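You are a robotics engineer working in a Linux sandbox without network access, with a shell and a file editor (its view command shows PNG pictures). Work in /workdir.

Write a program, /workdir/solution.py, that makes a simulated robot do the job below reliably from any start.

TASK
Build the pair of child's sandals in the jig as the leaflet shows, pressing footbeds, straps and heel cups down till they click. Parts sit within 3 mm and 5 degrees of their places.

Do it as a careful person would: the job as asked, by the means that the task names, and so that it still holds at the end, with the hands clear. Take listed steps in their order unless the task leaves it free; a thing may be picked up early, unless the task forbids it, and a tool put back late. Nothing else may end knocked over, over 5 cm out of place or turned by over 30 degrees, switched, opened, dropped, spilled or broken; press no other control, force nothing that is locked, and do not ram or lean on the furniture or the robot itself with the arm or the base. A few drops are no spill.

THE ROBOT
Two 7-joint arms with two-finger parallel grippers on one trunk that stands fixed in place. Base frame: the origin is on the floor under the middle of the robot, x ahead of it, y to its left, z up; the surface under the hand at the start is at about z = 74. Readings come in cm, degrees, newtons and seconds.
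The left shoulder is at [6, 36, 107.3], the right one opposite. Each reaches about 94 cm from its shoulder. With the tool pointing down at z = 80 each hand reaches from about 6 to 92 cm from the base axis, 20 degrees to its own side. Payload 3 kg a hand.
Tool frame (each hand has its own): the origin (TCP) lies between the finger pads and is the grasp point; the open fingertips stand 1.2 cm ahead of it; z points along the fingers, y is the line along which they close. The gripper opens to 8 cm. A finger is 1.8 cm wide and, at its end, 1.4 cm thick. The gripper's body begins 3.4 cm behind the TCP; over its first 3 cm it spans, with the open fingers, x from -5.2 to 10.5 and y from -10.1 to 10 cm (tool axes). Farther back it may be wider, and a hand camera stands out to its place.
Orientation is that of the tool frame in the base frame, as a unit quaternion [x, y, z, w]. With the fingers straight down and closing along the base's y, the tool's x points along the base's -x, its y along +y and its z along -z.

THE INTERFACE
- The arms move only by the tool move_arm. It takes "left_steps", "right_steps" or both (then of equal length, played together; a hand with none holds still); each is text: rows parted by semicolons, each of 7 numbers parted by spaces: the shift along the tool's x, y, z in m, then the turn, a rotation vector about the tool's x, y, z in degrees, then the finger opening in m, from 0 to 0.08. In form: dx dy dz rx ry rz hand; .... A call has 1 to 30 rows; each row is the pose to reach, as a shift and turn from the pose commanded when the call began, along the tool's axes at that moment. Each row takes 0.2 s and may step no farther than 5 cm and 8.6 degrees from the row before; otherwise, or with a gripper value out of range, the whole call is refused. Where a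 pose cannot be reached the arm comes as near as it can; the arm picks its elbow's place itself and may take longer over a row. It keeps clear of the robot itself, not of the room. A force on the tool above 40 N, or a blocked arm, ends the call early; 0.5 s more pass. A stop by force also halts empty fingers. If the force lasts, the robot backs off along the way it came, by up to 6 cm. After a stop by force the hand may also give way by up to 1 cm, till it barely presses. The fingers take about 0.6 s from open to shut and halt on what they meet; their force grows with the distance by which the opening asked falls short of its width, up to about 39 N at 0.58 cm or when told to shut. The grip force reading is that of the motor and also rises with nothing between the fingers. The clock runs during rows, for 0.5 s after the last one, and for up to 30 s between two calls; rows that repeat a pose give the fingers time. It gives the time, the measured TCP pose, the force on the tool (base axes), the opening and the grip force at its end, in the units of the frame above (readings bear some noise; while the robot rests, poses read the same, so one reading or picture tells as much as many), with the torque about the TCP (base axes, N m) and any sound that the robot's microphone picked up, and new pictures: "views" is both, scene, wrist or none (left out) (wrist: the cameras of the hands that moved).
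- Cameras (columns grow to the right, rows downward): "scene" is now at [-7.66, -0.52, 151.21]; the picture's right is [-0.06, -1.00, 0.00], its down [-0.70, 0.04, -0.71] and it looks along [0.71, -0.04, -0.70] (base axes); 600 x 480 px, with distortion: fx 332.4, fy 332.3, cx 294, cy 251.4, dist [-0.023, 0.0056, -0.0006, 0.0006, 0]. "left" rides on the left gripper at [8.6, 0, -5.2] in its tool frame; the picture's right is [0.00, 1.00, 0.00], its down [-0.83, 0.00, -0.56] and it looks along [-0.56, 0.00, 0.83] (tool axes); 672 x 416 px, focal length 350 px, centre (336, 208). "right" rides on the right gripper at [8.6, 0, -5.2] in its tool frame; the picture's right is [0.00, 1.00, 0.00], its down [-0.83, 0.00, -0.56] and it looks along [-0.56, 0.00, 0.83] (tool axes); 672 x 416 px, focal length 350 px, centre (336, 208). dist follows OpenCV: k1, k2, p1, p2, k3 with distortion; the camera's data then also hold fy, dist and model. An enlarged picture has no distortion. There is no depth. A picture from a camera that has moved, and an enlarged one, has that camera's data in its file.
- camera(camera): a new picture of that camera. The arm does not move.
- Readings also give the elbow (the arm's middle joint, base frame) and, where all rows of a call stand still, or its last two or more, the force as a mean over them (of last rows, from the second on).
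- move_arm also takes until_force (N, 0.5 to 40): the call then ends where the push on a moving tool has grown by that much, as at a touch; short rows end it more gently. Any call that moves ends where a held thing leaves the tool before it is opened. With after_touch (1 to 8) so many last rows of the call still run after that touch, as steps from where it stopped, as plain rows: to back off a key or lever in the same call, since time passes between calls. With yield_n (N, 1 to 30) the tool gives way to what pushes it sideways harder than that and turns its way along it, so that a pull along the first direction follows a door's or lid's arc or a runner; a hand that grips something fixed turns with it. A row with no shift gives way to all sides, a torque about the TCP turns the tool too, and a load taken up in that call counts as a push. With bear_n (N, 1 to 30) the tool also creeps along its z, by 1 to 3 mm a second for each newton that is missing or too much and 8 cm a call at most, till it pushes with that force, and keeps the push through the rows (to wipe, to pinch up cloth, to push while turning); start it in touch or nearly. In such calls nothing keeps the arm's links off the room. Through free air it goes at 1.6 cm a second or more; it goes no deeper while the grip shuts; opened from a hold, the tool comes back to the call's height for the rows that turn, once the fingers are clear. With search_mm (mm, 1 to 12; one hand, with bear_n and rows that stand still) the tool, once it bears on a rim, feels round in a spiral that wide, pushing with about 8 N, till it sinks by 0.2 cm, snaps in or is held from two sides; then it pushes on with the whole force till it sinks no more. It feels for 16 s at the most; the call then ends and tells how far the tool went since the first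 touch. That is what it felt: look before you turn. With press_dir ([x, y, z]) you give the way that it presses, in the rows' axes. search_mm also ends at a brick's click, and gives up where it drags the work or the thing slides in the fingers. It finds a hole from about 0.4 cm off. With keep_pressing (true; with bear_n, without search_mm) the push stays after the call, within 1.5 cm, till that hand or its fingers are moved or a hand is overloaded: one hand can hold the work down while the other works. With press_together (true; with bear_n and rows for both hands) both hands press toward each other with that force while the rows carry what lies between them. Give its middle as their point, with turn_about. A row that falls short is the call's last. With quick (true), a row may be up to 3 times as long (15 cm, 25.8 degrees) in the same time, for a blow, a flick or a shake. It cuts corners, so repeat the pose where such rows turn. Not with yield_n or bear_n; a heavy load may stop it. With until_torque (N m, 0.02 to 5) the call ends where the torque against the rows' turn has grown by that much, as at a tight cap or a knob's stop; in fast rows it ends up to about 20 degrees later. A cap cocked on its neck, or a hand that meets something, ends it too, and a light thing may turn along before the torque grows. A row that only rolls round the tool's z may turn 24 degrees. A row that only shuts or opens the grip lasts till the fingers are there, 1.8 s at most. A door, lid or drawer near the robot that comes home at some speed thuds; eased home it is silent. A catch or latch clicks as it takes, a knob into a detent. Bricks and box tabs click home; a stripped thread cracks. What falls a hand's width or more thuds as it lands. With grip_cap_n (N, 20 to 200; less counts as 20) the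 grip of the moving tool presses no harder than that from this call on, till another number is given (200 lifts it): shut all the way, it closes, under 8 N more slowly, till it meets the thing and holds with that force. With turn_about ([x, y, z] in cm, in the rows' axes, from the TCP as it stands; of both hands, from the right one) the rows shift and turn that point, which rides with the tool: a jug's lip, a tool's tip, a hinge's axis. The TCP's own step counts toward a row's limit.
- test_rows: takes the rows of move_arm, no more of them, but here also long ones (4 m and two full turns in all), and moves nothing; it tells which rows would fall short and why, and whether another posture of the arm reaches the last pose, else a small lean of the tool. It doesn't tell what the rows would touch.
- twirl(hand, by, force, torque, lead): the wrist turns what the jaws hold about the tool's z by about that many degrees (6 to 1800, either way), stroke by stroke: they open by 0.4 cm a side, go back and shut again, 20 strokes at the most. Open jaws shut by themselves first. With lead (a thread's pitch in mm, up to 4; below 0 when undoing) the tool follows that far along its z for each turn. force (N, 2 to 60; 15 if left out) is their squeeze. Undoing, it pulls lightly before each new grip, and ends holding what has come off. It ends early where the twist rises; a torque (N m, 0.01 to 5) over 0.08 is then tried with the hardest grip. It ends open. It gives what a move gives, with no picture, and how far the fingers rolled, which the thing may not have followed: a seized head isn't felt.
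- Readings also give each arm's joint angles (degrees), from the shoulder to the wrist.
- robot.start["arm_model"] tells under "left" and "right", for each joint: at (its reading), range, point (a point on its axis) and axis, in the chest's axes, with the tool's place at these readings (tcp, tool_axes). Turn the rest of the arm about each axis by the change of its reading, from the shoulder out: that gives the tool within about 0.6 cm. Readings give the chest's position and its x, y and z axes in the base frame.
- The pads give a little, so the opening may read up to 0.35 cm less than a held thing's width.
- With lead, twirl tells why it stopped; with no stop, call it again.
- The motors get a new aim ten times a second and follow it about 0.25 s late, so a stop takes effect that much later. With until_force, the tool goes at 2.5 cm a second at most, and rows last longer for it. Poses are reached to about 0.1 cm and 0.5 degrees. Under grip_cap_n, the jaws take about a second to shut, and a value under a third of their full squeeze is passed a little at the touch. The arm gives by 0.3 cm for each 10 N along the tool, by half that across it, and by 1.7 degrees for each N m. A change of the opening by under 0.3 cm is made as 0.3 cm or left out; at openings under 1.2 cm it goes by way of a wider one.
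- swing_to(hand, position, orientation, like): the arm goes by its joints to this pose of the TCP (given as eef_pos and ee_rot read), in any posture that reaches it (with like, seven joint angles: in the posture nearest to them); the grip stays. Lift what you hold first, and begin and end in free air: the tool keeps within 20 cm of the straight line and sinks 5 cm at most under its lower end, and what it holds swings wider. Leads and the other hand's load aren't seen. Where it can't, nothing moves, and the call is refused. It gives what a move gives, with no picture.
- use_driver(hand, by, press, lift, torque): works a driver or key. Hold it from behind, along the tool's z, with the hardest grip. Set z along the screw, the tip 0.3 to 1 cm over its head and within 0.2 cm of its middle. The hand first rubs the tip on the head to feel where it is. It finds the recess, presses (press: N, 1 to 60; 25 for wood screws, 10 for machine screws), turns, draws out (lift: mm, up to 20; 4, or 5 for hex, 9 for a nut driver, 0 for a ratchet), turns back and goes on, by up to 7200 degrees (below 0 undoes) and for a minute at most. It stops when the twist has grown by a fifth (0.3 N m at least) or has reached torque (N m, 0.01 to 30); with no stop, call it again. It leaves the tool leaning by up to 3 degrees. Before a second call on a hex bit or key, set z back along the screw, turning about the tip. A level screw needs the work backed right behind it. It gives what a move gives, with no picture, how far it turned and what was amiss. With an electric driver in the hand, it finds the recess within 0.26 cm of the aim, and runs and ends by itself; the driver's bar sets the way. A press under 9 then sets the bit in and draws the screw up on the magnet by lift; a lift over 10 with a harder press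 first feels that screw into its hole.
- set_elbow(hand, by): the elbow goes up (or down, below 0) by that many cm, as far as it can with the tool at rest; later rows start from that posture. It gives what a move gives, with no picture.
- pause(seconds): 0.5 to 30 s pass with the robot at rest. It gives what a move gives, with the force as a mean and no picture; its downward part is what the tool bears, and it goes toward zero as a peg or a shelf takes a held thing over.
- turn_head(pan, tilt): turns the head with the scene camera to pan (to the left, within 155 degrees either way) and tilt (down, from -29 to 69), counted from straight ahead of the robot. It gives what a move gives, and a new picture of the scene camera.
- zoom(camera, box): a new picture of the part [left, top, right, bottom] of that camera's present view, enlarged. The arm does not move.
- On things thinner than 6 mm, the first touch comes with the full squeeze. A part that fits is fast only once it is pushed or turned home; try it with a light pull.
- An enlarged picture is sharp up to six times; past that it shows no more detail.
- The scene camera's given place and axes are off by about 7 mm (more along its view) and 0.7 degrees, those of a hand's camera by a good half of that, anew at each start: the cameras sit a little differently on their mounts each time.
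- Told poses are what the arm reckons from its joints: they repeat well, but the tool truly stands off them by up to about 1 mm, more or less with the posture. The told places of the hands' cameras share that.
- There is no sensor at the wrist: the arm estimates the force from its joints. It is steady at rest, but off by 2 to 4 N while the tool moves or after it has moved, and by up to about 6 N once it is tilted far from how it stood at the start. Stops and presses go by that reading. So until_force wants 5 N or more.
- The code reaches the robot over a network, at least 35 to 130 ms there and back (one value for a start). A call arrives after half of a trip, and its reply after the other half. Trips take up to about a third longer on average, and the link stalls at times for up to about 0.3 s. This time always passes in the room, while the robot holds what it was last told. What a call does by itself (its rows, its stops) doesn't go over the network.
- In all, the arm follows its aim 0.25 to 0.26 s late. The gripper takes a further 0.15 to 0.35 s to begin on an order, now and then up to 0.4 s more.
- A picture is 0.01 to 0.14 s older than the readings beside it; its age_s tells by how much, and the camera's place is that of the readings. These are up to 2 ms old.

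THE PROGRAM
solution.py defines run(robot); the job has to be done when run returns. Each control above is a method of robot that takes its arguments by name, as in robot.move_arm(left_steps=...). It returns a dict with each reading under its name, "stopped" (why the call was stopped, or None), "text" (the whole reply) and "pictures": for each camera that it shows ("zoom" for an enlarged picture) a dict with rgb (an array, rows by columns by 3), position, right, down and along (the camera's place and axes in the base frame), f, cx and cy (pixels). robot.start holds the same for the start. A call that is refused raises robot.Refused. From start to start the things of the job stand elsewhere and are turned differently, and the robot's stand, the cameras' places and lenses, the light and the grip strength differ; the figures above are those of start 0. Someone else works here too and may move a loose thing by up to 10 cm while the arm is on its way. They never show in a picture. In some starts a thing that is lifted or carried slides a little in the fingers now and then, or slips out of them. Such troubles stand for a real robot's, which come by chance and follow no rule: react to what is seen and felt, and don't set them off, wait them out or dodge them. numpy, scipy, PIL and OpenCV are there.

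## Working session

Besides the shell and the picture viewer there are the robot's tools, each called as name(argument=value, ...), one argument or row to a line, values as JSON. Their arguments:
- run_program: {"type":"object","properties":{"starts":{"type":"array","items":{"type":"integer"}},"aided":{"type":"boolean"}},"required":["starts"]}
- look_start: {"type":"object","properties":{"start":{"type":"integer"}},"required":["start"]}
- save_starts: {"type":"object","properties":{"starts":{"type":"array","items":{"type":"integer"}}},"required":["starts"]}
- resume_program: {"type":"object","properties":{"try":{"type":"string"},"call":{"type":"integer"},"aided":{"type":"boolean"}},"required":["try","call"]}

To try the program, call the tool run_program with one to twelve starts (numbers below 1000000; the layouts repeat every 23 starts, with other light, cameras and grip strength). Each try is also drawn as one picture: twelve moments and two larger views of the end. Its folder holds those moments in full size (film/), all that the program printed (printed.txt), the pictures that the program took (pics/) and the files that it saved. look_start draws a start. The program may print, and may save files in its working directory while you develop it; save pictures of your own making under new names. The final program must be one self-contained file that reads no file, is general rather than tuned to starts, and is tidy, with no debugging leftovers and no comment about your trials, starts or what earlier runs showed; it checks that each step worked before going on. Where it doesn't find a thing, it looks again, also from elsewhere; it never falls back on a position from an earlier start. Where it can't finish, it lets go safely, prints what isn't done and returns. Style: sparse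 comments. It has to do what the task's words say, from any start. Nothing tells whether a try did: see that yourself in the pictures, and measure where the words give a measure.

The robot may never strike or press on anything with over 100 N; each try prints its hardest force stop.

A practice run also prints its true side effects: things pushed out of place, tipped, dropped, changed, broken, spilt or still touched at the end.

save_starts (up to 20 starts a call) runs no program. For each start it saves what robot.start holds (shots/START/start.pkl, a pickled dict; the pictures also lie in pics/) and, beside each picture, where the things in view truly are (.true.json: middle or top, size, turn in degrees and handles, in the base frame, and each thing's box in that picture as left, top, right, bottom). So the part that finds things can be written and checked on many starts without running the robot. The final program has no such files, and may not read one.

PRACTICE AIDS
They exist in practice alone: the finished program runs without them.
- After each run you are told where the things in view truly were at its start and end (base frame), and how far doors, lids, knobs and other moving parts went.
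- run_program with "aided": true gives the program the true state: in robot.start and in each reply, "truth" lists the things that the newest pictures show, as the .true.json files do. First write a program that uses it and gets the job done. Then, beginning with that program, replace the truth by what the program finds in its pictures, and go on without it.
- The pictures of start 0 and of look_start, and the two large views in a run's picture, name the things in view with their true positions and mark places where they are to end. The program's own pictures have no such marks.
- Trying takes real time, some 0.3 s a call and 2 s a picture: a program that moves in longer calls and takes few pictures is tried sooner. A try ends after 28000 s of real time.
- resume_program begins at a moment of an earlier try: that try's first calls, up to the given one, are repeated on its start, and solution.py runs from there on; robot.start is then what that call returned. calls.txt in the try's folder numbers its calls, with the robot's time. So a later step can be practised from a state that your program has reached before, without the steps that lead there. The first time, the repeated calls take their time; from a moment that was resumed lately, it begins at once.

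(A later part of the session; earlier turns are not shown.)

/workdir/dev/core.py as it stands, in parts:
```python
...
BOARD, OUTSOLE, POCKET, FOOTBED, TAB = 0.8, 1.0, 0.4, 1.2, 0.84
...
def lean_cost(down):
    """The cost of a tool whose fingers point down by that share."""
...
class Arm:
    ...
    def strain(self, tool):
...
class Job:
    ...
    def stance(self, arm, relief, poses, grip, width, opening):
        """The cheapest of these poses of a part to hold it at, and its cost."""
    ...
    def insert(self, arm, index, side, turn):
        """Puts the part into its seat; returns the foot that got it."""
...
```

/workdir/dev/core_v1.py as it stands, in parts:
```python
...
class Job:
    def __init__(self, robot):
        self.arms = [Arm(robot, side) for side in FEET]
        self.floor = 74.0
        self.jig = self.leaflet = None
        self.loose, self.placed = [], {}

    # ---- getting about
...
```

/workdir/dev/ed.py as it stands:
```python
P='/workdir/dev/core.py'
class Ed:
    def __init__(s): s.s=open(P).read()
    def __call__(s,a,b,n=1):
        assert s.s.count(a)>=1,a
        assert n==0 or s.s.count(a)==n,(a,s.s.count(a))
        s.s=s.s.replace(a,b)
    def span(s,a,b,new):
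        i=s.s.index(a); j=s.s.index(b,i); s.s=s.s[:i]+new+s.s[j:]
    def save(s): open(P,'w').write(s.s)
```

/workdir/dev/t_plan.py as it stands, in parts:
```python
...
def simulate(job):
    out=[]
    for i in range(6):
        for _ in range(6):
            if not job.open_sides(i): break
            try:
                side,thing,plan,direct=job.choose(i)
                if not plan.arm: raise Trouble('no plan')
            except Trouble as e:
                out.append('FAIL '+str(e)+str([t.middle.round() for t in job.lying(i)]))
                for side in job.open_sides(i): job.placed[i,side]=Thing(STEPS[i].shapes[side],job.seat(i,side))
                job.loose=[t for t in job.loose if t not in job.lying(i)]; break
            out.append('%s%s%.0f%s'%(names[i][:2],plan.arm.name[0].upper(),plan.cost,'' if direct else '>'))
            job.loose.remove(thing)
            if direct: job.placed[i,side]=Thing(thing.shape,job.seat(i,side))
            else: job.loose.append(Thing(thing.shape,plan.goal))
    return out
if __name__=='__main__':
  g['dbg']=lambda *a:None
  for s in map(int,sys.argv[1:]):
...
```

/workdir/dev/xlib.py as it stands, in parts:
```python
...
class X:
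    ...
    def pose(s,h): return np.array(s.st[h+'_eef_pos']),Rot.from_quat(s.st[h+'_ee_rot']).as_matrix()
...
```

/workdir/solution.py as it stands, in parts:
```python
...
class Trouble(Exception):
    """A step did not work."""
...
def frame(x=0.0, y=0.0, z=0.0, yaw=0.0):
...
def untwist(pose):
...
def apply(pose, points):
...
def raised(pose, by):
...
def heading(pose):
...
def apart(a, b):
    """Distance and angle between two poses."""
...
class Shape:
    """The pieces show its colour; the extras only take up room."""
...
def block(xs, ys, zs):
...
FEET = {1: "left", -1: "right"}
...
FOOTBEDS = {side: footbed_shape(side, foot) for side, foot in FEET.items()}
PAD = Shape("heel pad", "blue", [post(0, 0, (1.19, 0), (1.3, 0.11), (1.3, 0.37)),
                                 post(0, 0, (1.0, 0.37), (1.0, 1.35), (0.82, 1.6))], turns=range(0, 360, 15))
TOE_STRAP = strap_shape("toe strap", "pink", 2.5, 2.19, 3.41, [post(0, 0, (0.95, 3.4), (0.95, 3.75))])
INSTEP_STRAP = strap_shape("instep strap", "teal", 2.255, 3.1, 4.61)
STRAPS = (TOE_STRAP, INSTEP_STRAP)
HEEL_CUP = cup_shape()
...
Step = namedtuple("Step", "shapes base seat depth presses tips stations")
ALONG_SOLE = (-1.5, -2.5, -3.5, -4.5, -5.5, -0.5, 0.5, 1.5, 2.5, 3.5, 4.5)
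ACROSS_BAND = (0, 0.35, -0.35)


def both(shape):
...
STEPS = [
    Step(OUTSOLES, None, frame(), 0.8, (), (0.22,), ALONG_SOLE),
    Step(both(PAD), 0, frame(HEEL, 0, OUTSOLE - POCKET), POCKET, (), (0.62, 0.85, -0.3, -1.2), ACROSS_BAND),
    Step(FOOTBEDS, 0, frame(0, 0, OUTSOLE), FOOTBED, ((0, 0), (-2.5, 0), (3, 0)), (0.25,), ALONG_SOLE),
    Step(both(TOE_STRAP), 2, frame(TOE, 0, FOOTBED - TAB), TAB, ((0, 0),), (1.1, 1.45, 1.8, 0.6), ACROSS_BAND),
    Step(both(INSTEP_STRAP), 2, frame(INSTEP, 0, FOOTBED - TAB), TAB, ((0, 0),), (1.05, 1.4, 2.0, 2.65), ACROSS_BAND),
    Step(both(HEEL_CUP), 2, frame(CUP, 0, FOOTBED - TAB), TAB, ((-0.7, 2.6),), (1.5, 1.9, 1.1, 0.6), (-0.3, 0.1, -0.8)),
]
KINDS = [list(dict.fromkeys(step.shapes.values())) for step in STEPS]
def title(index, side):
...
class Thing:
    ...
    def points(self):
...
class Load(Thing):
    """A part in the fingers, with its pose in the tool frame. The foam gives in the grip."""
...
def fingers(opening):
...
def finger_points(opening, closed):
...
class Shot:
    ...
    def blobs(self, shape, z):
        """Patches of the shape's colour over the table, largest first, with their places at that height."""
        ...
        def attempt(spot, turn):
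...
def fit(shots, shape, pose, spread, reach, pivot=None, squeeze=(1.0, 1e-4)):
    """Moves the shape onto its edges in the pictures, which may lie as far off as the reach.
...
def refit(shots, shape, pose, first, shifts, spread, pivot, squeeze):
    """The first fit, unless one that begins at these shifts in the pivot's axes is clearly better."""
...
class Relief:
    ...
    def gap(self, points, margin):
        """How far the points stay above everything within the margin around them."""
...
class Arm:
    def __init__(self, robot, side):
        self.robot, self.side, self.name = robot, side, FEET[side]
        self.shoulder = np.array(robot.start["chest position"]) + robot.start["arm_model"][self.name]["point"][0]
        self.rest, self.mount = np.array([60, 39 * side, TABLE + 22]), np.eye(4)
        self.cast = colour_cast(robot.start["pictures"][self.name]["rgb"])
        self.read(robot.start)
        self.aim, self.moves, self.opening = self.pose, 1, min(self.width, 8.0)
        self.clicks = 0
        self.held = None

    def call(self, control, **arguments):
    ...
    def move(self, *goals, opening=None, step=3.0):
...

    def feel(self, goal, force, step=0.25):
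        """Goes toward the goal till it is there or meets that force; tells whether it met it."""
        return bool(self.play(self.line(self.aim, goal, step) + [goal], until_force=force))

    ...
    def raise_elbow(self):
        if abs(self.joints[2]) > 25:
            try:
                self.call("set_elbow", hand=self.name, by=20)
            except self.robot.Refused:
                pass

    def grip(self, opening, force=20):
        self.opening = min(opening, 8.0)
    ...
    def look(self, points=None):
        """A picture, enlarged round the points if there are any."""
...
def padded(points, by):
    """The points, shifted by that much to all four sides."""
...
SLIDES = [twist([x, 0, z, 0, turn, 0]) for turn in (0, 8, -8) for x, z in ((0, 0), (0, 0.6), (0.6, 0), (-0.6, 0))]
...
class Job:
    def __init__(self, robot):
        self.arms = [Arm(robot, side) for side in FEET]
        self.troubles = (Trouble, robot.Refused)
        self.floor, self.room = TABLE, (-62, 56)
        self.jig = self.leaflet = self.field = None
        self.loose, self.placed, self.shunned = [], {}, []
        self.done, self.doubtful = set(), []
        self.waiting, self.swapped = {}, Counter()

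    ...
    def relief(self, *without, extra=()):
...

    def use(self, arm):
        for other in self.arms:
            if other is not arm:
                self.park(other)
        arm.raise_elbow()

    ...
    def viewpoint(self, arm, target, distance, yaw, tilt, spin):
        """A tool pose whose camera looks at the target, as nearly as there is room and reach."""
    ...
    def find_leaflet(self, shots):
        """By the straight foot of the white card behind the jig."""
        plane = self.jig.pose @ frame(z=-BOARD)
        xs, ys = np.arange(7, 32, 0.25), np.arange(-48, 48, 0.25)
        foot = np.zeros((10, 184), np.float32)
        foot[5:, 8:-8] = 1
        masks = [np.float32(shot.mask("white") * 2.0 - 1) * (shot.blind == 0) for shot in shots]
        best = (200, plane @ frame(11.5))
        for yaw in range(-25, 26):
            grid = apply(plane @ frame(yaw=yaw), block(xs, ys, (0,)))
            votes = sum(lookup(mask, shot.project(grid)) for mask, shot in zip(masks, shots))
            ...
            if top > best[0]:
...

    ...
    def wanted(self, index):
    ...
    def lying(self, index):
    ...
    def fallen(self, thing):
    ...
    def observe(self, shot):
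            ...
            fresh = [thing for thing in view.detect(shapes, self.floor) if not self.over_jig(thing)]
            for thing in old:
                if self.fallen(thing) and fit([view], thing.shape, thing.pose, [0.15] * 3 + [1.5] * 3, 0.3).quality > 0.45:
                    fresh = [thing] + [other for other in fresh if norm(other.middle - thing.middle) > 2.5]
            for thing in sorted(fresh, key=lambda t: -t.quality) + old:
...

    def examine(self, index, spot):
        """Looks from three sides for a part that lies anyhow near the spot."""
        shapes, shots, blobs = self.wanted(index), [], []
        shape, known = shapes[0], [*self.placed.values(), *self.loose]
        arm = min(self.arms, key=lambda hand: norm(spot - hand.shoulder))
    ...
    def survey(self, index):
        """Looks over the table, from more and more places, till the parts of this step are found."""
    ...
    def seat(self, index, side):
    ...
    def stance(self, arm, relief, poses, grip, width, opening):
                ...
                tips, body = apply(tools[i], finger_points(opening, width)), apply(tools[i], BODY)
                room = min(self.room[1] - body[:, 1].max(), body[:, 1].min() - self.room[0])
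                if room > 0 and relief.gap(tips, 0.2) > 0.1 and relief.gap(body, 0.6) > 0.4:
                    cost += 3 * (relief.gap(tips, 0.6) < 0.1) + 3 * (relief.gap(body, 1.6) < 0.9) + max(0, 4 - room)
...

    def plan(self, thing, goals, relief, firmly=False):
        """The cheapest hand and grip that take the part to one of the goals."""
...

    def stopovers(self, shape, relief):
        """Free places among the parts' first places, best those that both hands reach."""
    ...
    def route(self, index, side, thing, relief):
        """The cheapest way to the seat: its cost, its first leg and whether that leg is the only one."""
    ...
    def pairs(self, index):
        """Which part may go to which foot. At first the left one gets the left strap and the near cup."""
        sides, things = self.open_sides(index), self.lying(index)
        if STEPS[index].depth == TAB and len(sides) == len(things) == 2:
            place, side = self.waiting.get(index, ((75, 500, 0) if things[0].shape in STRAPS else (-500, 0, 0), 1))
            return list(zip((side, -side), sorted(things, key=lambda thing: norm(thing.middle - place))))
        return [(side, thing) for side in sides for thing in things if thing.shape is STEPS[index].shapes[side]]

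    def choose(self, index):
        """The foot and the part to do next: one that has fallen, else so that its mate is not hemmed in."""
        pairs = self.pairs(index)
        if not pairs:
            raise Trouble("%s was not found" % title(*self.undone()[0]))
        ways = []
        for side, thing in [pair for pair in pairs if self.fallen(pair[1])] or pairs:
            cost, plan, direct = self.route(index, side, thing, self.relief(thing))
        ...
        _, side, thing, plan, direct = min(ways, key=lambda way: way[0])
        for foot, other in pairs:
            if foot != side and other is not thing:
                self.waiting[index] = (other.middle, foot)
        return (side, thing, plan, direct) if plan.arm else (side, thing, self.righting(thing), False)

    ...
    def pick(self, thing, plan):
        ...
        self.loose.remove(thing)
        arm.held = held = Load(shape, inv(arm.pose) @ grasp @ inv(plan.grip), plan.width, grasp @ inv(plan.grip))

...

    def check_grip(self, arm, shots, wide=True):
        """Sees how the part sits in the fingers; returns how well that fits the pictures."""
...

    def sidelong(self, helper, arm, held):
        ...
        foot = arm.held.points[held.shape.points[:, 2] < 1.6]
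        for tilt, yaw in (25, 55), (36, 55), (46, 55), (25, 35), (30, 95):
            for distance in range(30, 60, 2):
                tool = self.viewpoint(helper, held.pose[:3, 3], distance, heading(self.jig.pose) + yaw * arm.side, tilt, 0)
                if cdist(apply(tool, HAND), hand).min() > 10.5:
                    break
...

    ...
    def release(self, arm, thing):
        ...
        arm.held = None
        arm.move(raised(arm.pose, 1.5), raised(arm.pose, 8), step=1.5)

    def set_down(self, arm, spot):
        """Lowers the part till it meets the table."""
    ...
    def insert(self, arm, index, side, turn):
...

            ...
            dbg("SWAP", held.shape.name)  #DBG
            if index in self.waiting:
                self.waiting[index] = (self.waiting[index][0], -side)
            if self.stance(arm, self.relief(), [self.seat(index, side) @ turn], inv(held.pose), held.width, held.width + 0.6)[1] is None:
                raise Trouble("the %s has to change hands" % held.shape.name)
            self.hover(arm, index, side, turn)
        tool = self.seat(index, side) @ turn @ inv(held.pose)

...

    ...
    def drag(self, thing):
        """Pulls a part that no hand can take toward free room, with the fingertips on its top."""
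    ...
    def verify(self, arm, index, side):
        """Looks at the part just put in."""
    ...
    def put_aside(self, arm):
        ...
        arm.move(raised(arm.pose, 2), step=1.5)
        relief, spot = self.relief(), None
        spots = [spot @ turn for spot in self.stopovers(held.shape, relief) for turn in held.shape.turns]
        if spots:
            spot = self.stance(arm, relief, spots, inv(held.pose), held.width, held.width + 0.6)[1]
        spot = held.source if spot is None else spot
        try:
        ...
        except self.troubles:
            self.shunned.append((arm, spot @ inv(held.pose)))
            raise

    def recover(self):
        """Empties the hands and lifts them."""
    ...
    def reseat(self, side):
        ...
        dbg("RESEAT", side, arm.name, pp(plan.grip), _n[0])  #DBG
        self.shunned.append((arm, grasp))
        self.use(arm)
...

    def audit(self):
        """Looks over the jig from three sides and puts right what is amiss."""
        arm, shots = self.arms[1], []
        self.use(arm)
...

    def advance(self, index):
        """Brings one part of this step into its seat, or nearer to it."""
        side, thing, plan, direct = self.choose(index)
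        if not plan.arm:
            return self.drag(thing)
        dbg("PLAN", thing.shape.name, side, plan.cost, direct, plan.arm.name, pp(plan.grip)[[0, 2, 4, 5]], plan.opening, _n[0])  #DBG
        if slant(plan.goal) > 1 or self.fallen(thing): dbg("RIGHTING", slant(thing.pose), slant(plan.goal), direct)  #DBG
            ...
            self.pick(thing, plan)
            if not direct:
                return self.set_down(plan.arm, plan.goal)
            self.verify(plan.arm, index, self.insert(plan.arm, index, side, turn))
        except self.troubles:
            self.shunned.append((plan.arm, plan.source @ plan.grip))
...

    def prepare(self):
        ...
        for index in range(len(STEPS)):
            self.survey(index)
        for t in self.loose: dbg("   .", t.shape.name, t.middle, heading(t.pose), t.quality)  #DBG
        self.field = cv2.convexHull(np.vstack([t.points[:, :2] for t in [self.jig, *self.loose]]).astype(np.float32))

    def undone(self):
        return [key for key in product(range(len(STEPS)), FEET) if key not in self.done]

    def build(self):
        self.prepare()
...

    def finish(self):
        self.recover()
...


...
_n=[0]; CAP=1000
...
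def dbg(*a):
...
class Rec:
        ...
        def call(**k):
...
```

View /workdir/runs/024_start34/film.png

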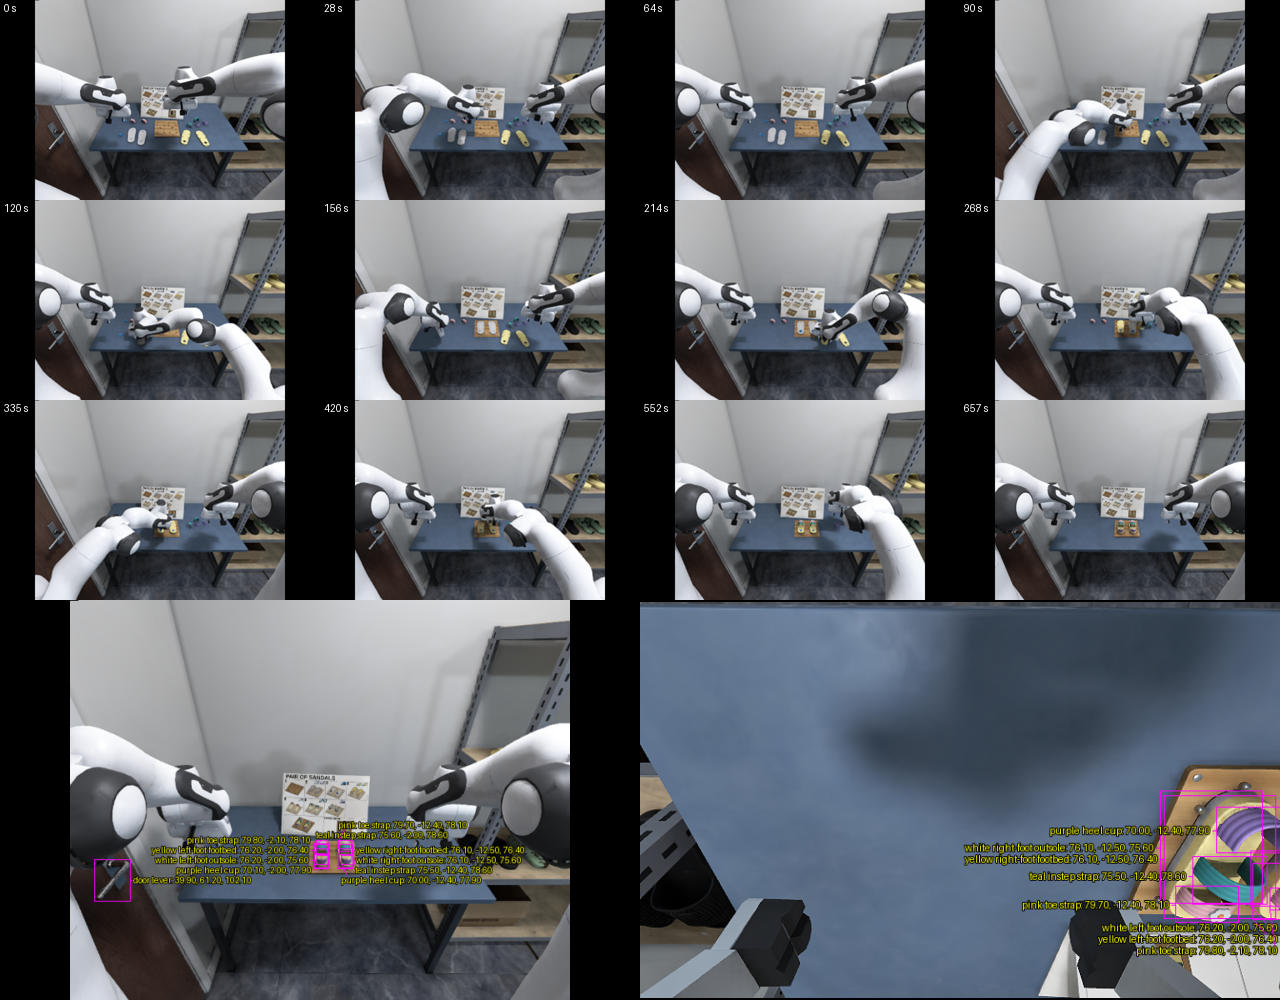

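```bash
cd /workdir && cat > /tmp/e1.py <<'EOF'
import sys; sys.path.insert(0,'/workdir/dev')
from ed import Ed
e=Ed()
e('''    def stance(self, arm, relief, poses, grip, width, opening):
        """The cheapest of these poses of a part to hold it at, and its cost."""
        best, tools = (np.inf, None), np.array(poses) @ grip
        leans = lean_cost(-tools[:, 2, 2])
        for i in np.argsort(leans):
            if leans[i] >= best[0]:
                break
            cost = leans[i] + arm.strain(tools[i])
''','''    def stance(self, arm, relief, poses, grip, width, opening, source=None):
        """The least cost of holding a part at one of these poses, and that pose."""
        best, tools = (np.inf, None), np.array(poses) @ grip
        least = lean_cost(-tools[:, 2, 2])
        if source is not None:
            least += turn_cost(source, np.array(poses))
        for i in np.argsort(least):
            if least[i] >= best[0]:
                break
            cost = least[i] + arm.strain(tools[i])
''')
e('''    return np.where(lean < 62, (lean / 14) ** 2, np.inf)
''','''    return np.where(lean < 62, (lean / 14) ** 2, np.inf)


def turn_cost(source, poses):
    cosine = ((poses[:, :3, :3] * source[:3, :3]).sum((1, 2)) - 1) / 2
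    return (np.degrees(np.arccos(np.clip(cosine, -1, 1))) / 80) ** 3
''')
e('''goals, holds[i], widths[i], widths[i] + 0.6)''','''goals, holds[i], widths[i], widths[i] + 0.6, start)''')
e.save()
EOF
sed -i "s/'' if direct else '>'))/('' if direct else '>')+('T' if i in (3,4) and apart(plan.source,plan.goal)[1]>100 else '')))/" dev/t_plan.py
(OVER=0 python3 dev/t_plan.py 0 1 2 3 4 5 6 7 8 9 10 11 > /tmp/a1.txt &  OVER=0 python3 dev/t_plan.py 12 13 14 16 17 18 19 20 21 22 > /tmp/a2.txt; wait); python3 /tmp/e1.py; (OVER=0 python3 dev/t_plan.py 0 1 2 3 4 5 6 7 8 9 10 11 > /tmp/b1.txt &  OVER=0 python3 dev/t_plan.py 12 13 14 16 17 18 19 20 21 22 > /tmp/b2.txt; wait); paste -d'\n' <(cat /tmp/a1.txt /tmp/a2.txt | sed 's/\[.*\]//') <(cat /tmp/b1.txt /tmp/b2.txt| sed 's/\[.*\]//')
```

```text
0  2s ouL1 ouR1 paL0 paL0 foR1 foR1 toL22 toL15 inR9 inR2 cuR1 cuR3
0  2s ouL1 ouR1 paL0 paL0 foR1 foR1 toL22 toL15 inR9 inR2 cuR1 cuR3
1  4s ouL1 ouR1 paL0 paL2 foR7 foR1 toL2> toL5 toR1T inR14 inR6 cuR1 cuR1
1  4s ouL1 ouR1 paL0 paL2 foR7 foR1 toL2> toL5 toR1 inR14 inR6 cuR1 cuR1
2  2s ouL1 ouR3 paL0 paL0 foR1 foR1 toL12 toL2 inR3 inR3 cuR1 cuR0
2  2s ouL1 ouR3 paL0 paL0 foR1 foR1 toL12 toL2 inR3 inR3 cuR1 cuR1
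3  1s ouL1 ouL3 paL0 paL0 foR9 foR1 toL1 toL6 inR13 inR5 cuR1 cuR1
3  1s ouL1 ouL3 paL0 paL0 foR9 foR1 toL1 toL6 inR13 inR5 cuR1 cuR1
4  3s ouL1 ouR1 paL0 paL1 foR5 foR1 toL4 toL2> toR1T inR10>T inR1 inR2 cuR1 cuR1
4  3s ouL1 ouR1 paL0 paL1 foR5 foR1 toL4 toL2> toR1 inR10> inR1 inL2 cuR1 cuR1
5  1s ouL1 ouR2 paL0 paL0 foR2 foR1 toL2 toL12 inR4 inR2 cuR1 cuR5
5  1s ouL1 ouR2 paL0 paL0 foR2 foR1 toL2 toL12 inR4 inR2 cuR1 cuR5
6  1s ouL1 ouR1 paL0 paL0 foR1 foR1 toL1 toL10 inR1 inR2 cuR1 cuR1
6  1s ouL1 ouR1 paL0 paL0 foR1 foR1 toL1 toL10 inR1 inR2 cuR1 cuR1
7  3s ouL2 ouR2 paL0 paL3 foR1 foR1 toL15 toL4> toR1T inR4 inR3 cuR1 cuR0
7  3s ouL2 ouR2 paL0 paL3 foR1 foR1 toL15 toL4> toR1 inR4 inR3 cuR1 cuR1
8  5s ouL1 ouR9 paL0 paL1 foR1 foR1 toL2>T toL3 toR1 inR15 inR29 cuR1 cuR1
8  5s ouL1 ouR9 paL0 paL1 foR1 foR1 toL2> toL3 toR1 inR15 inR29 cuR1 cuR1
9  5s ouR2 ouR1 paL0 paL6 foR3 foR1 toR19 toL12 inR8>T inR1T inR2 cuR1 cuR1
9  5s ouR2 ouR1 paL0 paL6 foR3 foR1 toR19 toL12 inR8> inR1 inR2 cuR1 cuR1
10  1s ouL1 ouR3 paL0 paL1 foR4 foR1 toL15 toL3 inR1 inR7 cuR1 cuR0
10  1s ouL1 ouR3 paL0 paL1 foR4 foR1 toL15 toL3 inR1 inR7 cuR1 cuR1
11  2s ouL5 ouR1 paL0 paL3 foR3 foR1 toL6 toL4> toR1T inR1T inR2 cuR1 cuR1
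11  2s ouL5 ouR1 paL0 paL3 foR3 foR1 toL6 toL4> toR1 inR1 inR2 cuR1 cuR1
12  3s ouL1 ouR2 paL0 paL1 foR2 foR1 toL9 toL1 inR22> inR1 inR2 cuR1 cuR1
12  3s ouL1 ouR2 paL0 paL1 foR2 foR1 toL9 toL1 inR22> inR1 inR2 cuR1 cuR1
13  2s ouL1 ouR2 paL0 paL2 foR1 foR1 toL6> toL5 toR1T inR1 inR5 cuR1 cuR1
13  2s ouL1 ouR2 paL0 paL2 foR1 foR1 toL6> toL5 toR1 inR1 inR5 cuR1 cuR1
14  2s ouL1 ouR1 paL0 paL3 foR3 foR1 toL6 toL9> toR1 inR1 inR2 cuR1 cuR2
14  2s ouL1 ouR1 paL0 paL3 foR3 foR1 toL6 toL9> toR1 inR1 inR2 cuR1 cuR2
16  2s ouL1 ouR3 paL0 paR0 foR4 foR1 toL5> toL5 toR1T inR1 inR2 cuR1 cuR1
16  2s ouL1 ouR3 paL0 paR0 foR4 foR1 toL5> toL5 toR1 inR1 inR2 cuR1 cuR1
17  2s ouL1 ouR6 paL0 paL1 foR2 foR1 toL24 toL3 inR6 inR2 cuR1 cuR1
17  2s ouL1 ouR6 paL0 paL1 foR2 foR1 toL24 toL3 inR6 inR2 cuR1 cuR1
18  3s ouL3 ouR1 paL0 paR0 foR3 foR1 toR20 toL12 inR1T inR2 cuR1 cuR1
18  2s ouL3 ouR1 paL0 paR0 foR3 foR1 toR20 toL12 inR1 inR2 cuR1 cuR1
19  5s ouR2 ouR19 paL1 paL7 foR1 foR1 toL10> toL14 toR1T inR5 inR2 cuR1 cuR8
19  5s ouR2 ouR19 paL1 paL7 foR1 foR1 toL10> toL14 toR1 inR5 inR2 cuR1 cuR8
20  2s ouL1 ouR1 paL0 paL0 foR2 foR1 toL2 toL11 inR6 inR9 cuR1 cuR1
20  2s ouL1 ouR1 paL0 paL0 foR2 foR1 toL2 toL11 inR6 inR9 cuR1 cuR1
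21  2s ouL1 ouR3 paL0 paL0 foR3 foR1 toL12 toL2 inR14 inR3 cuR1 cuR1
21  2s ouL1 ouR3 paL0 paL0 foR3 foR1 toL12 toL2 inR14 inR3 cuR1 cuR1
22  2s ouL1 ouL11 paL0 paL0 foR3 foR1 toL13 toL5 inR20 inR3 cuR1 cuR1
22  2s ouL1 ouL11 paL0 paL0 foR3 foR1 toL13 toL6 inR20 inR3 cuR1 cuR1
```

```bash
cd /workdir && cat > /tmp/e2.py <<'EOF'
import sys,re; sys.path.insert(0,'/workdir/dev')
from ed import Ed
e=Ed()
e.span('''    def build(self):''','''    def finish(self):''','''    def attempt(self, action):
        """Tells whether the action worked on the present step; if not, the hands are emptied and lifted."""
        index, _ = min(self.undone() or self.done)
        try:
            self.survey(index)
            action(index)
        except self.troubles as trouble:
            dbg("TROUBLE", trouble, _n[0])  #DBG
            print("Setback:", trouble)
            self.recover()
            return False
        return True

    def build(self):
        self.prepare()
        tries = Counter()
        while self.undone():
            index, side = self.undone()[0]
            tries[index] += 1 if self.lying(index) else 4
            if tries[index] > 20:
                raise Trouble("%s took too many tries" % title(index, side))
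            worked = self.attempt(self.advance, index)
            if self.placed and not (worked and self.undone()):
                for _ in range(4):
                    if self.attempt(self.audit, index):
                        break

''')
e('''    def attempt(self, action):
        """Tells whether the action worked on the present step; if not, the hands are emptied and lifted."""
        index, _ = min(self.undone() or self.done)
        try:
            self.survey(index)
            action(index)
''','''    def attempt(self, action, *arguments):
        """Tells whether the action worked; if not, the hands are emptied and lifted."""
        try:
            action(*arguments)
''')
e('''    def audit(self):
        """Looks over the jig from three sides and puts right what is amiss."""
''','''    def audit(self, last):
        """Looks over the jig from three sides and puts right what is amiss after that step."""
        self.survey(last)
''')
e('''        side, thing, plan, direct = self.choose(index)
        if not plan.arm:
            return self.drag(thing)
''','''        self.survey(index)
        side, thing, plan, direct = self.choose(index)
        if not plan.arm:
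            self.drag(thing)
            return
''')
e('''            if not direct:
                return self.set_down(plan.arm, plan.goal)
            self.verify(plan.arm, index, self.insert(plan.arm, index, side, turn))
''','''            if direct:
                self.verify(plan.arm, index, self.insert(plan.arm, index, side, turn))
            else:
                self.set_down(plan.arm, plan.goal)
''')
e('''        """Which part may go to which foot. At first the left one gets the left strap and the near cup."""
''','''        """Which part may go to which foot. Of two that look alike, the left foot tries the left strap or near cup."""
''')
e('''            place, side = self.waiting.get(index, ((75, 500, 0) if things[0].shape in STRAPS else (-500, 0, 0), 1))
            return list(zip((side, -side), sorted(things, key=lambda thing: norm(thing.middle - place))))
''','''            if index in self.waiting:
                place, side = self.waiting[index]
                return list(zip((side, -side), sorted(things, key=lambda thing: norm(thing.middle - place))))
            order = (0, -1, 0) if things[0].shape in STRAPS else (1, 0, 0)
            return list(zip(FEET, sorted(things, key=lambda thing: thing.middle @ order)))
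''')
e('''        """By the straight foot of the white card behind the jig."""''','''        """Finds the foot of the white card; unless that is seen, all the room behind the jig is kept clear."""''')
e('''            try:
                self.call("set_elbow", hand=self.name, by=20)
            except self.robot.Refused:
                pass
''','''            with suppress(self.robot.Refused):
                self.call("set_elbow", hand=self.name, by=20)
''')
e.save()
EOF
cat dev/ed.py; python3 /tmp/e2.py; python3 dev/build.py final; awk 'length>120{print FILENAME":"FNR": "$0}' solution.py; grep -n "\[2\b\|(2, \|\[2, \|>= 2\|< 2 and\|range(3)" solution.py | grep -v "2, 3\]\|2, 2\]"; tail -62 solution.py
```

```text
P='/workdir/dev/core.py'
class Ed:
    def __init__(s): s.s=open(P).read()
    def __call__(s,a,b,n=1):
        assert s.s.count(a)>=1,a
        assert n==0 or s.s.count(a)==n,(a,s.s.count(a))
        s.s=s.s.replace(a,b)
    def span(s,a,b,new):
        i=s.s.index(a); j=s.s.index(b,i); s.s=s.s[:i]+new+s.s[j:]
    def save(s): open(P,'w').write(s.s)
unused {'outsole_shape', 'grips', 'footbed_shape'} set()
solution.py:219: LEAFLET = Shape("leaflet", "white", [block((z / 2, 19.3 - z / 5), (-21, 21), (z, z + 0.5)) for z in np.arange(0, 26.5, 0.5)])
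solution.py:871:                 stops[1:1] = [frame(-min(back, max(0, end[0, 3] - 52)), inward * (np.clip(end[1, 3], -42, 38) - end[1, 3]))
solution.py:876:             cost = 0.4 * back + inward + 20 * max(0, swept[..., 1].max() - self.room[1], self.room[0] - swept[..., 1].min())
solution.py:1001:                 if self.fallen(thing) and fit([view], thing.shape, thing.pose, [0.15] * 3 + [1.5] * 3, 0.3).quality > 0.45:
solution.py:1072:                 spots = [spot for _, spot in rest.blobs(shape, self.floor + 1.5) if abs(spot[1] - self.jig.pose[1, 3]) < 54]
solution.py:1105:                     cost += sum(4 for other, bad in self.shunned if other is arm and np.dot(apart(tools[i], bad), (1, 0.2)) < 1.9)
solution.py:1192:                 cost += min([self.route(index, -side, other, self.relief(other, extra=seated))[0] for foot, other in pairs
solution.py:1224:         found = fit([shot], shape, thing.pose, (0.15, 0.15, 0.15, 1, 1, 1) if fallen else (0.3, 0.3, 0.05, 0.15, 0.15, 2), 0.5)
solution.py:1244:         found = refit([shot], shape, pose, found, [frame(x) for x in (0, 0.6, -0.6)], (0.4, 0.1, 0.03, 0.2, 2, 2), pivot, squeeze)
solution.py:1258:             found = refit(shots, held.shape, pose, first, [np.eye(4)], (0.2, 0.05, 0.05, 0.2, 1, 1), arm.pose, (squeeze, 0.015))
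solution.py:1260:             found = refit(shots, held.shape, pose, first, SLIDES, (0.4, 0.05, 0.4, 0.5, 8, 1), arm.pose, (squeeze, 0.003))
solution.py:1273:                 tool = self.viewpoint(helper, held.pose[:3, 3], distance, heading(self.jig.pose) + yaw * arm.side, tilt, 0)
solution.py:1290:         shot = helper.look(np.vstack([held.points, padded(self.seat(*key)[None, :3, 3], 5) if key[0] is not None else held.points]))
solution.py:1319:         plays = [play for play in (1.0, 1.6) if relief.gap(apply(arm.pose, finger_points(width + play, width + 1)), 0.2) > -0.2]
solution.py:1378:             if self.stance(arm, self.relief(), [self.seat(index, side) @ turn], inv(held.pose), held.width, held.width + 0.6)[1] is None:
solution.py:1493:         for key in [key for key in self.placed if key == (index, side) or (STEPS[key[0]].base, key[1]) == (index, side)]:
346:OUTLINE, FACE, LINE = range(3)
403:        return self.f / max(apply(self.view, point)[2], 1)
553:        return sorted((attempt(*tried[2:])[:2] for tried in rough[:8]), key=lambda tried: -tried[0])
570:        for blob, _ in self.blobs(shape, floor + shape.middle[2]):
573:                score, pose = self.match(shape, blob, floor + shape.middle[2], turns)[0]
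773:        self.play(poses, bear_n=force, press_dir=(-self.aim[2, :3]).tolist(), **options)
784:        if abs(self.joints[2]) > 25:
790:        for _ in range(3):
951:            found = fit([shot], JIG, self.jig.pose, (2, 2, 2, 2, 2, 3), 1.2)
952:            found = fit([shot], JIG, found.pose, (2, 2, 2, 2, 2, 3), 0.3)
1032:            patches = [patch for patch, at in shot.blobs(shape, spot[2]) if norm(at - spot) < shape.radius + 4]
1037:                spot = crossing(shots, blobs) if len(shots) > 1 else shot.ground(middle, spot[2])
1038:                spot[2] = np.clip(spot[2], self.floor + 0.5, self.floor + 7)
1042:            for (_, pose), kind in product(shot.match(shape, blob, spot[2], turns)[:2 if shape.flat else 8], shapes):
1295:        clear.blind |= clear.cover(parts[2:], 5)
1341:        covers = held.shape in KINDS[2]
1469:        return found.quality > 0.5 and norm(miss[:2]) < 0.3 and miss[2] < 0.45 and abs(miss[5]) < 4
1475:        if thing.shape not in KINDS[2]:
1516:            for _ in range(3):
1532:        change = pose @ inv(self.placed[2, side].pose)
1539:        bed, home = self.placed[2, side], self.home(2, side)
1540:        others = [thing for key, thing in self.placed.items() if key[0] >= 2 and thing is not bed]
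1556:        bed, home = self.placed[2, side], self.home(2, side)
1557:        sole = [self.placed[index, side] for index in range(3)]
1585:        self.doubtful = [(2, side) for side in FEET if (2, side) in self.done and self.unseated(side, shots)]
1590:            if (index, side) not in self.placed or index < 2 and (2, side) in self.placed:
            else:
                self.set_down(plan.arm, plan.goal)
        except self.troubles:
            self.shunned.append((plan.arm, plan.source @ plan.grip))
            raise

    def prepare(self):
        self.find_jig()
        self.floor = np.mean([self.calibrate(arm) for arm in self.arms[::-1]])
        self.jig.pose = upright(self.jig.pose, self.floor + BOARD)
        shots = [self.overview(*lookout) for lookout in LOOKOUTS[:3]]
        self.find_leaflet(shots)
        for shot in shots:
            self.observe(shot)
        for index in range(len(STEPS)):
            self.survey(index)
        self.field = cv2.convexHull(np.vstack([t.points[:, :2] for t in [self.jig, *self.loose]]).astype(np.float32))

    def undone(self):
        return [key for key in product(range(len(STEPS)), FEET) if key not in self.done]

    def attempt(self, action, *arguments):
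        """Tells whether the action worked; if not, the hands are emptied and lifted."""
        try:
            action(*arguments)
        except self.troubles as trouble:
            print("Setback:", trouble)
            self.recover()
            return False
        return True

    def build(self):
        self.prepare()
        tries = Counter()
        while self.undone():
            index, side = self.undone()[0]
            tries[index] += 1 if self.lying(index) else 4
            if tries[index] > 20:
                raise Trouble("%s took too many tries" % title(index, side))
            worked = self.attempt(self.advance, index)
            if self.placed and not (worked and self.undone()):
                for _ in range(4):
                    if self.attempt(self.audit, index):
                        break

    def finish(self):
        self.recover()
        for arm in self.arms:
            self.park(arm)


def run(robot):
    job = Job(robot)
    for stage in job.build, job.finish:
        try:
            stage()
        except job.troubles as trouble:
            print("Stopped:", trouble)
    for key in job.undone():
        print("Not done:", title(*key))
    for key in job.doubtful:
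        print("Clicked, but not seen in its seat:", title(*key))
```

```bash
cd /workdir && cat > /tmp/e3.py <<'EOF'
import sys,re; sys.path.insert(0,'/workdir/dev')
from ed import Ed
e=Ed()
e('''LEAFLET = Shape("leaflet", "white", [block((z / 2, 19.3 - z / 5), (-21, 21), (z, z + 0.5)) for z in np.arange(0, 26.5, 0.5)])
''','''LEAFLET = Shape("leaflet", "white",
                [block((z / 2, 19.3 - z / 5), (-21, 21), (z, z + 0.5)) for z in np.arange(0, 26.5, 0.5)])
''')
e('''                stops[1:1] = [frame(-min(back, max(0, end[0, 3] - 52)), inward * (np.clip(end[1, 3], -42, 38) - end[1, 3]))
                              @ end for end in stops]
''','''                stops[1:1] = [frame(-np.clip(end[0, 3] - 52, 0, back), inward * (np.clip(end[1, 3], -42, 38) - end[1, 3]))
                              @ end for end in stops]
''')
e('''                stops[1:1] = [frame(-np.clip(end[0, 3] - 52, 0, back), inward * (np.clip(end[1, 3], -42, 38) - end[1, 3]))
                              @ end for end in stops]
''','''                for end in start, goal:
                    x, y = end[:2, 3]
                    stops.insert(-1, frame(-np.clip(x - 52, 0, back), inward * (np.clip(y, -42, 38) - y)) @ end)
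''')
e('''            cost = 0.4 * back + inward + 20 * max(0, swept[..., 1].max() - self.room[1], self.room[0] - swept[..., 1].min())
''','''            cost = 0.4 * back + inward + 20 * max(0, -self.side_room(swept))
''')
e('''    def use(self, arm):
''','''    def side_room(self, points):
        return min(self.room[1] - points[..., 1].max(), points[..., 1].min() - self.room[0])

    def use(self, arm):
''')
e('''                room = min(self.room[1] - body[:, 1].max(), body[:, 1].min() - self.room[0])
''','''                room = self.side_room(body)
''')
e('''                    cost += sum(4 for other, bad in self.shunned if other is arm and np.dot(apart(tools[i], bad), (1, 0.2)) < 1.9)
''','''                    cost += sum(4 for bad in arm.shunned if np.dot(apart(tools[i], bad), (1, 0.2)) < 1.9)
''')
e('''        self.loose, self.placed, self.shunned = [], {}, []
''','''        self.loose, self.placed = [], {}
''')
e('''        self.clicks = 0
        self.held = None
''','''        self.clicks, self.held, self.shunned = 0, None, []
''')
e('self.shunned.append((arm, spot @ inv(held.pose)))','arm.shunned.append(spot @ inv(held.pose))')
e('self.shunned.append((arm, grasp))','arm.shunned.append(grasp)')
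e('self.shunned.append((plan.arm, plan.source @ plan.grip))','plan.arm.shunned.append(plan.source @ plan.grip)')
e('''            for thing in old:
                if self.fallen(thing) and fit([view], thing.shape, thing.pose, [0.15] * 3 + [1.5] * 3, 0.3).quality > 0.45:
''','''            for thing in filter(self.fallen, old):
                if fit([view], thing.shape, thing.pose, [0.15] * 3 + [1.5] * 3, 0.3).quality > 0.45:
''')
e('''                spots = [spot for _, spot in rest.blobs(shape, self.floor + 1.5) if abs(spot[1] - self.jig.pose[1, 3]) < 54]
                for spot in [spot for spot in spots if all(norm(spot - other) > 3 for other in tried)][:1]:
                    tried.append(spot)
                    self.examine(index, spot)
''','''                for _, spot in rest.blobs(shape, self.floor + 1.5):
                    if abs(spot[1] - self.jig.pose[1, 3]) < 54 and all(norm(spot - other) > 3 for other in tried):
                        tried.append(spot)
                        self.examine(index, spot)
                        break
''')
e('''                cost += min([self.route(index, -side, other, self.relief(other, extra=seated))[0] for foot, other in pairs
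                             if foot != side and other is not thing and not self.fallen(other)] + [100])
''','''                cost += min([100] + [self.route(index, -side, mate, self.relief(mate, extra=seated))[0]
                                     for mate in mates(side, thing) if not self.fallen(mate)])
''')
e('''        pairs = self.pairs(index)
        if not pairs:
            raise Trouble("%s was not found" % title(*self.undone()[0]))
        ways = []
''','''        pairs, ways = self.pairs(index), []
        if not pairs:
            raise Trouble("%s was not found" % title(*self.undone()[0]))

        def mates(side, thing):
            return [other for foot, other in pairs if foot != side and other is not thing]

''')
e('''        for foot, other in pairs:
            if foot != side and other is not thing:
                self.waiting[index] = (other.middle, foot)
''','''        for mate in mates(side, thing):
            self.waiting[index] = (mate.middle, -side)
''')
e('''        found = fit([shot], shape, thing.pose, (0.15, 0.15, 0.15, 1, 1, 1) if fallen else (0.3, 0.3, 0.05, 0.15, 0.15, 2), 0.5)
''','''        spread = (0.15, 0.15, 0.15, 1, 1, 1) if fallen else (0.3, 0.3, 0.05, 0.15, 0.15, 2)
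        found = fit([shot], shape, thing.pose, spread, 0.5)
''')
e.span('''        arm.held = held = Load(''','''    def check_grip(''','''        source = grasp @ inv(plan.grip)
        arm.held = Load(shape, inv(arm.pose) @ source, plan.width, source)
        arm.held.pose[1, 3] = inv(plan.grip)[1, 3]
        self.measure_grip(arm, arm.look(thing.points))
        arm.move(raised(grasp, 2.5), step=1.0)

    def measure_grip(self, arm, shot):
        """Sees how far the squeeze has shifted the part between the fingers."""
        held, shape = arm.held, arm.held.shape
        pose, pivot = arm.pose @ held.pose, frame(*arm.pose[:3, 3], heading(arm.pose))
        squeeze, leeway = (held.squeeze(arm), 0.02), (0.3 if shape.flat else 0.1 if shape is HEEL_CUP else 0.02)
        found = fit([shot], shape, pose, (leeway, 0.1, 0.02, 0.05, 0.2, 1.5), 0.4, pivot, squeeze)
        shifts = [frame(x) for x in (0, 0.6, -0.6)]
        found = refit([shot], shape, pose, found, shifts, (0.4, 0.1, 0.03, 0.2, 2, 2), pivot, squeeze)
        dbg("  gripped", untwist(inv(arm.pose) @ found.pose @ inv(held.pose)), found.quality, arm.width, found.squeeze - squeeze[0])  #DBG
        if found.quality > 0.45:
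            held.pose, held.bias = inv(arm.pose) @ found.pose, found.squeeze - squeeze[0]

''')
e('''            found = refit(shots, held.shape, pose, first, [np.eye(4)], (0.2, 0.05, 0.05, 0.2, 1, 1), arm.pose, (squeeze, 0.015))
''','''            spread = (0.2, 0.05, 0.05, 0.2, 1, 1)
            found = refit(shots, held.shape, pose, first, [np.eye(4)], spread, arm.pose, (squeeze, 0.015))
''')
e('''            found = refit(shots, held.shape, pose, first, SLIDES, (0.4, 0.05, 0.4, 0.5, 8, 1), arm.pose, (squeeze, 0.003))
''','''            spread = (0.4, 0.05, 0.4, 0.5, 8, 1)
            found = refit(shots, held.shape, pose, first, SLIDES, spread, arm.pose, (squeeze, 0.003))
''')
e('''        for tilt, yaw in (25, 55), (36, 55), (46, 55), (25, 35), (30, 95):
            for distance in range(30, 60, 2):
                tool = self.viewpoint(helper, held.pose[:3, 3], distance, heading(self.jig.pose) + yaw * arm.side, tilt, 0)
''','''        for tilt, turn in (25, 55), (36, 55), (46, 55), (25, 35), (30, 95):
            yaw = heading(self.jig.pose) + turn * arm.side
            for distance in range(30, 60, 2):
                tool = self.viewpoint(helper, held.pose[:3, 3], distance, yaw, tilt, 0)
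''')
e('''        shot = helper.look(np.vstack([held.points, padded(self.seat(*key)[None, :3, 3], 5) if key[0] is not None else held.points]))
''','''        under = [] if base is self.jig else [padded(self.seat(*key)[None, :3, 3], 5)]
        shot = helper.look(np.vstack([held.points, *under]))
''')
e('''        plays = [play for play in (1.0, 1.6) if relief.gap(apply(arm.pose, finger_points(width + play, width + 1)), 0.2) > -0.2]
''','''        plays = [play for play in (1.0, 1.6)
                 if relief.gap(apply(arm.pose, finger_points(width + play, width + 1)), 0.2) > -0.2]
''')
e('''            if self.stance(arm, self.relief(), [self.seat(index, side) @ turn], inv(held.pose), held.width, held.width + 0.6)[1] is None:
''','''            if self.easiest(arm, [self.seat(index, side) @ turn]) is None:
''')
e('''    def plan(self, thing, goals''','''    def easiest(self, arm, poses):
        """That one of the poses to which the hand can best bring what it holds, if there is any."""
        held = arm.held
        return self.stance(arm, self.relief(), poses, inv(held.pose), held.width, held.width + 0.6)[1]

    def plan(self, thing, goals''')
e('''        relief, spot = self.relief(), None
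        spots = [spot @ turn for spot in self.stopovers(held.shape, relief) for turn in held.shape.turns]
        if spots:
            spot = self.stance(arm, relief, spots, inv(held.pose), held.width, held.width + 0.6)[1]
''','''        spots = [spot @ turn for spot in self.stopovers(held.shape, self.relief()) for turn in held.shape.turns]
        spot = self.easiest(arm, spots) if spots else None
''')
e('''        return self.stance(arm, self.relief(), poses, inv(held.pose), held.width, held.width + 0.6)[1]
''','''        return self.stance(arm, self.relief(), poses, inv(held.pose), held.width, held.width + 0.6, held.source)[1]
''')
e('''        for key in [key for key in self.placed if key == (index, side) or (STEPS[key[0]].base, key[1]) == (index, side)]:
            thing = self.placed.pop(key)
            self.done.discard(key)
            self.loose.append(Thing(thing.shape, thing.pose, 0))
''','''        for other, step in enumerate(STEPS):
            if index in (other, step.base) and (other, side) in self.placed:
                thing = self.placed.pop((other, side))
                self.done.discard((other, side))
                self.loose.append(Thing(thing.shape, thing.pose, 0))
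''')
e('''        shapes, shots, blobs = self.wanted(index), [], []
''','''        shapes, shots, blobs = self.wanted(index) or KINDS[index], [], []
''')
e('''ACROSS_BAND = (0, 0.35, -0.35)
''','''ACROSS_BAND = (0, 0.35, -0.35)
SOLE, BED = 0, 2
''')
e('Step(both(PAD), 0,','Step(both(PAD), SOLE,'); e('Step(FOOTBEDS, 0,','Step(FOOTBEDS, SOLE,')
e('Step(both(TOE_STRAP), 2,','Step(both(TOE_STRAP), BED,'); e('Step(both(INSTEP_STRAP), 2,','Step(both(INSTEP_STRAP), BED,'); e('Step(both(HEEL_CUP), 2,','Step(both(HEEL_CUP), BED,')
e('KINDS[2]','KINDS[BED]',0); e('[2, side]','[BED, side]',0); e('(2, side)','(BED, side)',0)
e('key[0] >= 2 and thing is not bed','key[0] >= BED and thing is not bed'); e('for index in range(3)]','for index in range(BED + 1)]'); e('index < 2 and','index < BED and')
e('''        arm.move(raised(arm.pose, 1.5), raised(arm.pose, 8), step=1.5)
''','''        arm.withdraw()
''',0)
e('''    def feel(self, goal''','''    def withdraw(self):
        self.move(raised(self.pose, 1.5), raised(self.pose, 8), step=1.5)

    def feel(self, goal''')
e.save()
EOF
python3 /tmp/e3.py; python3 dev/build.py final; awk 'length>120{print FILENAME":"FNR": "$0}' solution.py; grep -n "shunned" solution.py; grep -n "withdraw" solution.py; (OVER=0 python3 dev/t_plan.py 0 1 2 3 4 5 6 7 8 9 10 11 > /tmp/c1.txt &  OVER=0 python3 dev/t_plan.py 12 13 14 16 17 18 19 20 21 22 > /tmp/c2.txt; wait); diff <(cat /tmp/c1.txt /tmp/c2.txt | sed 's/ [0-9]*s / /') <(cat /tmp/b1.txt /tmp/b2.txt| sed 's/ [0-9]*s / /') && echo same; OVER=0 python3 dev/replay.py 024_start26 2>&1 | tail -5; python3 -m pyflakes solution.py 2>&1 | head
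```

```text
unused {'footbed_shape', 'outsole_shape', 'grips'} set()
solution.py:241:     Step(both(HEEL_CUP), BED, frame(CUP, 0, FOOTBED - TAB), TAB, ((-0.7, 2.6),), (1.5, 1.9, 1.1, 0.6), (-0.3, 0.1, -0.8)),
675:        self.clicks, self.held, self.shunned = 0, None, []
1114:                    cost += sum(4 for bad in arm.shunned if np.dot(apart(tools[i], bad), (1, 0.2)) < 1.9)
1536:            arm.shunned.append(spot @ inv(held.pose))
1588:        arm.shunned.append(grasp)
1640:            plan.arm.shunned.append(plan.source @ plan.grip)
768:    def withdraw(self):
1349:        arm.withdraw()
1465:            arm.withdraw()
1485:        arm.withdraw()
1598:        arm.withdraw()
same
short [80.49, 42.93, 85.66, -179.59, -0.06, 128.56] [58.21, 40.88, 85.84, -180.0, 0.0, 125.24]
TROUBLE the left hand fell short 84
Setback: the left hand fell short
cpu 7 calls 84
diverged/ended at 85: move_arm
python3.13: No module named pyflakes
```

```bash
cd /workdir && cat > /tmp/e4.py <<'EOF'
import sys,re; sys.path.insert(0,'/workdir/dev')
from ed import Ed
e=Ed()
e('frame(TOE, 0, FOOTBED - TAB)','frame(TOE, 0, SLOT)');e('frame(INSTEP, 0, FOOTBED - TAB)','frame(INSTEP, 0, SLOT)');e('frame(CUP, 0, FOOTBED - TAB)','frame(CUP, 0, SLOT)')
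e('''HEEL, CUP, INSTEP, TOE, SPACING =''','''SLOT = FOOTBED - TAB
HEEL, CUP, INSTEP, TOE, SPACING =''')
e.save()
EOF
python3 /tmp/e4.py; python3 dev/build.py; cp dev/core.py dev/core_v7.py; cat dev/debug.py
```

```text
import os,sys,pickle,time,traceback
LOG=sys.stdout if os.environ.get('REPLAY') else open('log.txt','w')
_n=[0]; CAP=1000
OVER=os.environ.get('OVER','1')=='1'
QUIET=False
def dbg(*a):
    if QUIET: return
    print(*[np.round(x,2).tolist() if isinstance(x,np.ndarray) else round(float(x),2) if isinstance(x,(float,np.floating)) else x for x in a],flush=True,file=LOG)
    if LOG is not sys.stdout and str(a[0]).strip().startswith(('TROUBLE','DRAG','RESEAT','DROP')): print(*[np.round(x,1).tolist() if isinstance(x,np.ndarray) else round(float(x),2) if isinstance(x,(float,np.floating)) else str(x).replace('hand was stopped: stopped in','')[:70] for x in a])
def pp(T): return np.r_[T[:3,3],Rotation.from_matrix(T[:3,:3]).as_euler('xyz',degrees=True)]
def overlay(shot,shape,uv,good,quality):
    if not OVER or QUIET: return
    shot=shot._root
    if not hasattr(shot,'_im'): shot._im=shot.rgb.astype('u1').copy(); shot._k=0
    for p,g in zip(uv,good): cv2.circle(shot._im,tuple(int(v) for v in np.round(p*8)),6,(0,255,0) if g else (255,0,0),-1,cv2.LINE_AA,3)
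    shot._k+=1
    cv2.putText(shot._im,'%s %.2f'%(shape.name,quality),(4,14+14*shot._k),0,.45,(255,255,0),1,cv2.LINE_AA)
    os.makedirs('dbg',exist_ok=True); cv2.imwrite('dbg/%03d.jpg'%shot._id,shot._im[...,::-1],[1,88])
def overlays(shots,shape,parts,good):
    k=0
    for shot,p in zip(shots,parts):
        if len(p): overlay(shot,shape,shot._uv,good[k:k+len(p)],good.mean())
        k+=len(p)
_init=Shot.__init__
def _i(s,*a,**k): _init(s,*a,**k); s._id=_n[0]; s._root=s
Shot.__init__=_i
class Rec:
    def __init__(s,r): s._r=r; s.start=r.start; s.Refused=r.Refused; s.log=[('start',{},s._slim(r.start))]
    def _slim(s,r):
        r=dict(r); r['pictures']={k:{**p,'rgb':cv2.imencode('.png',p['rgb'])[1]} for k,p in r.get('pictures',{}).items()}; return r
    def __getattr__(s,name):
        def call(**k):
            if _n[0]>=CAP: raise SystemExit('call cap')
            r=getattr(s._r,name)(**k); _n[0]+=1; s.log.append((name,k,s._slim(r)))
            extra=[l for l in r['text'].split('\n') if name=='move_arm' and not l.startswith(('left','right','chest','head','clock'))]
            if extra: dbg('     [%d]'%_n[0],' | '.join(extra).replace('the force on the tool changed by as much as was asked; the commanded pose now lies on the row\'s line, as far along as the tool got','force')[:200])
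            return r
        return call
_run=run
def run(robot):
    rec=Rec(robot); t=time.process_time()
    try: _run(rec)
    finally:
        if OVER and not os.environ.get('REPLAY'): pickle.dump(rec.log,open('rec.pkl','wb'))
        print('cpu %.0f calls %d'%(time.process_time()-t,_n[0]))
```

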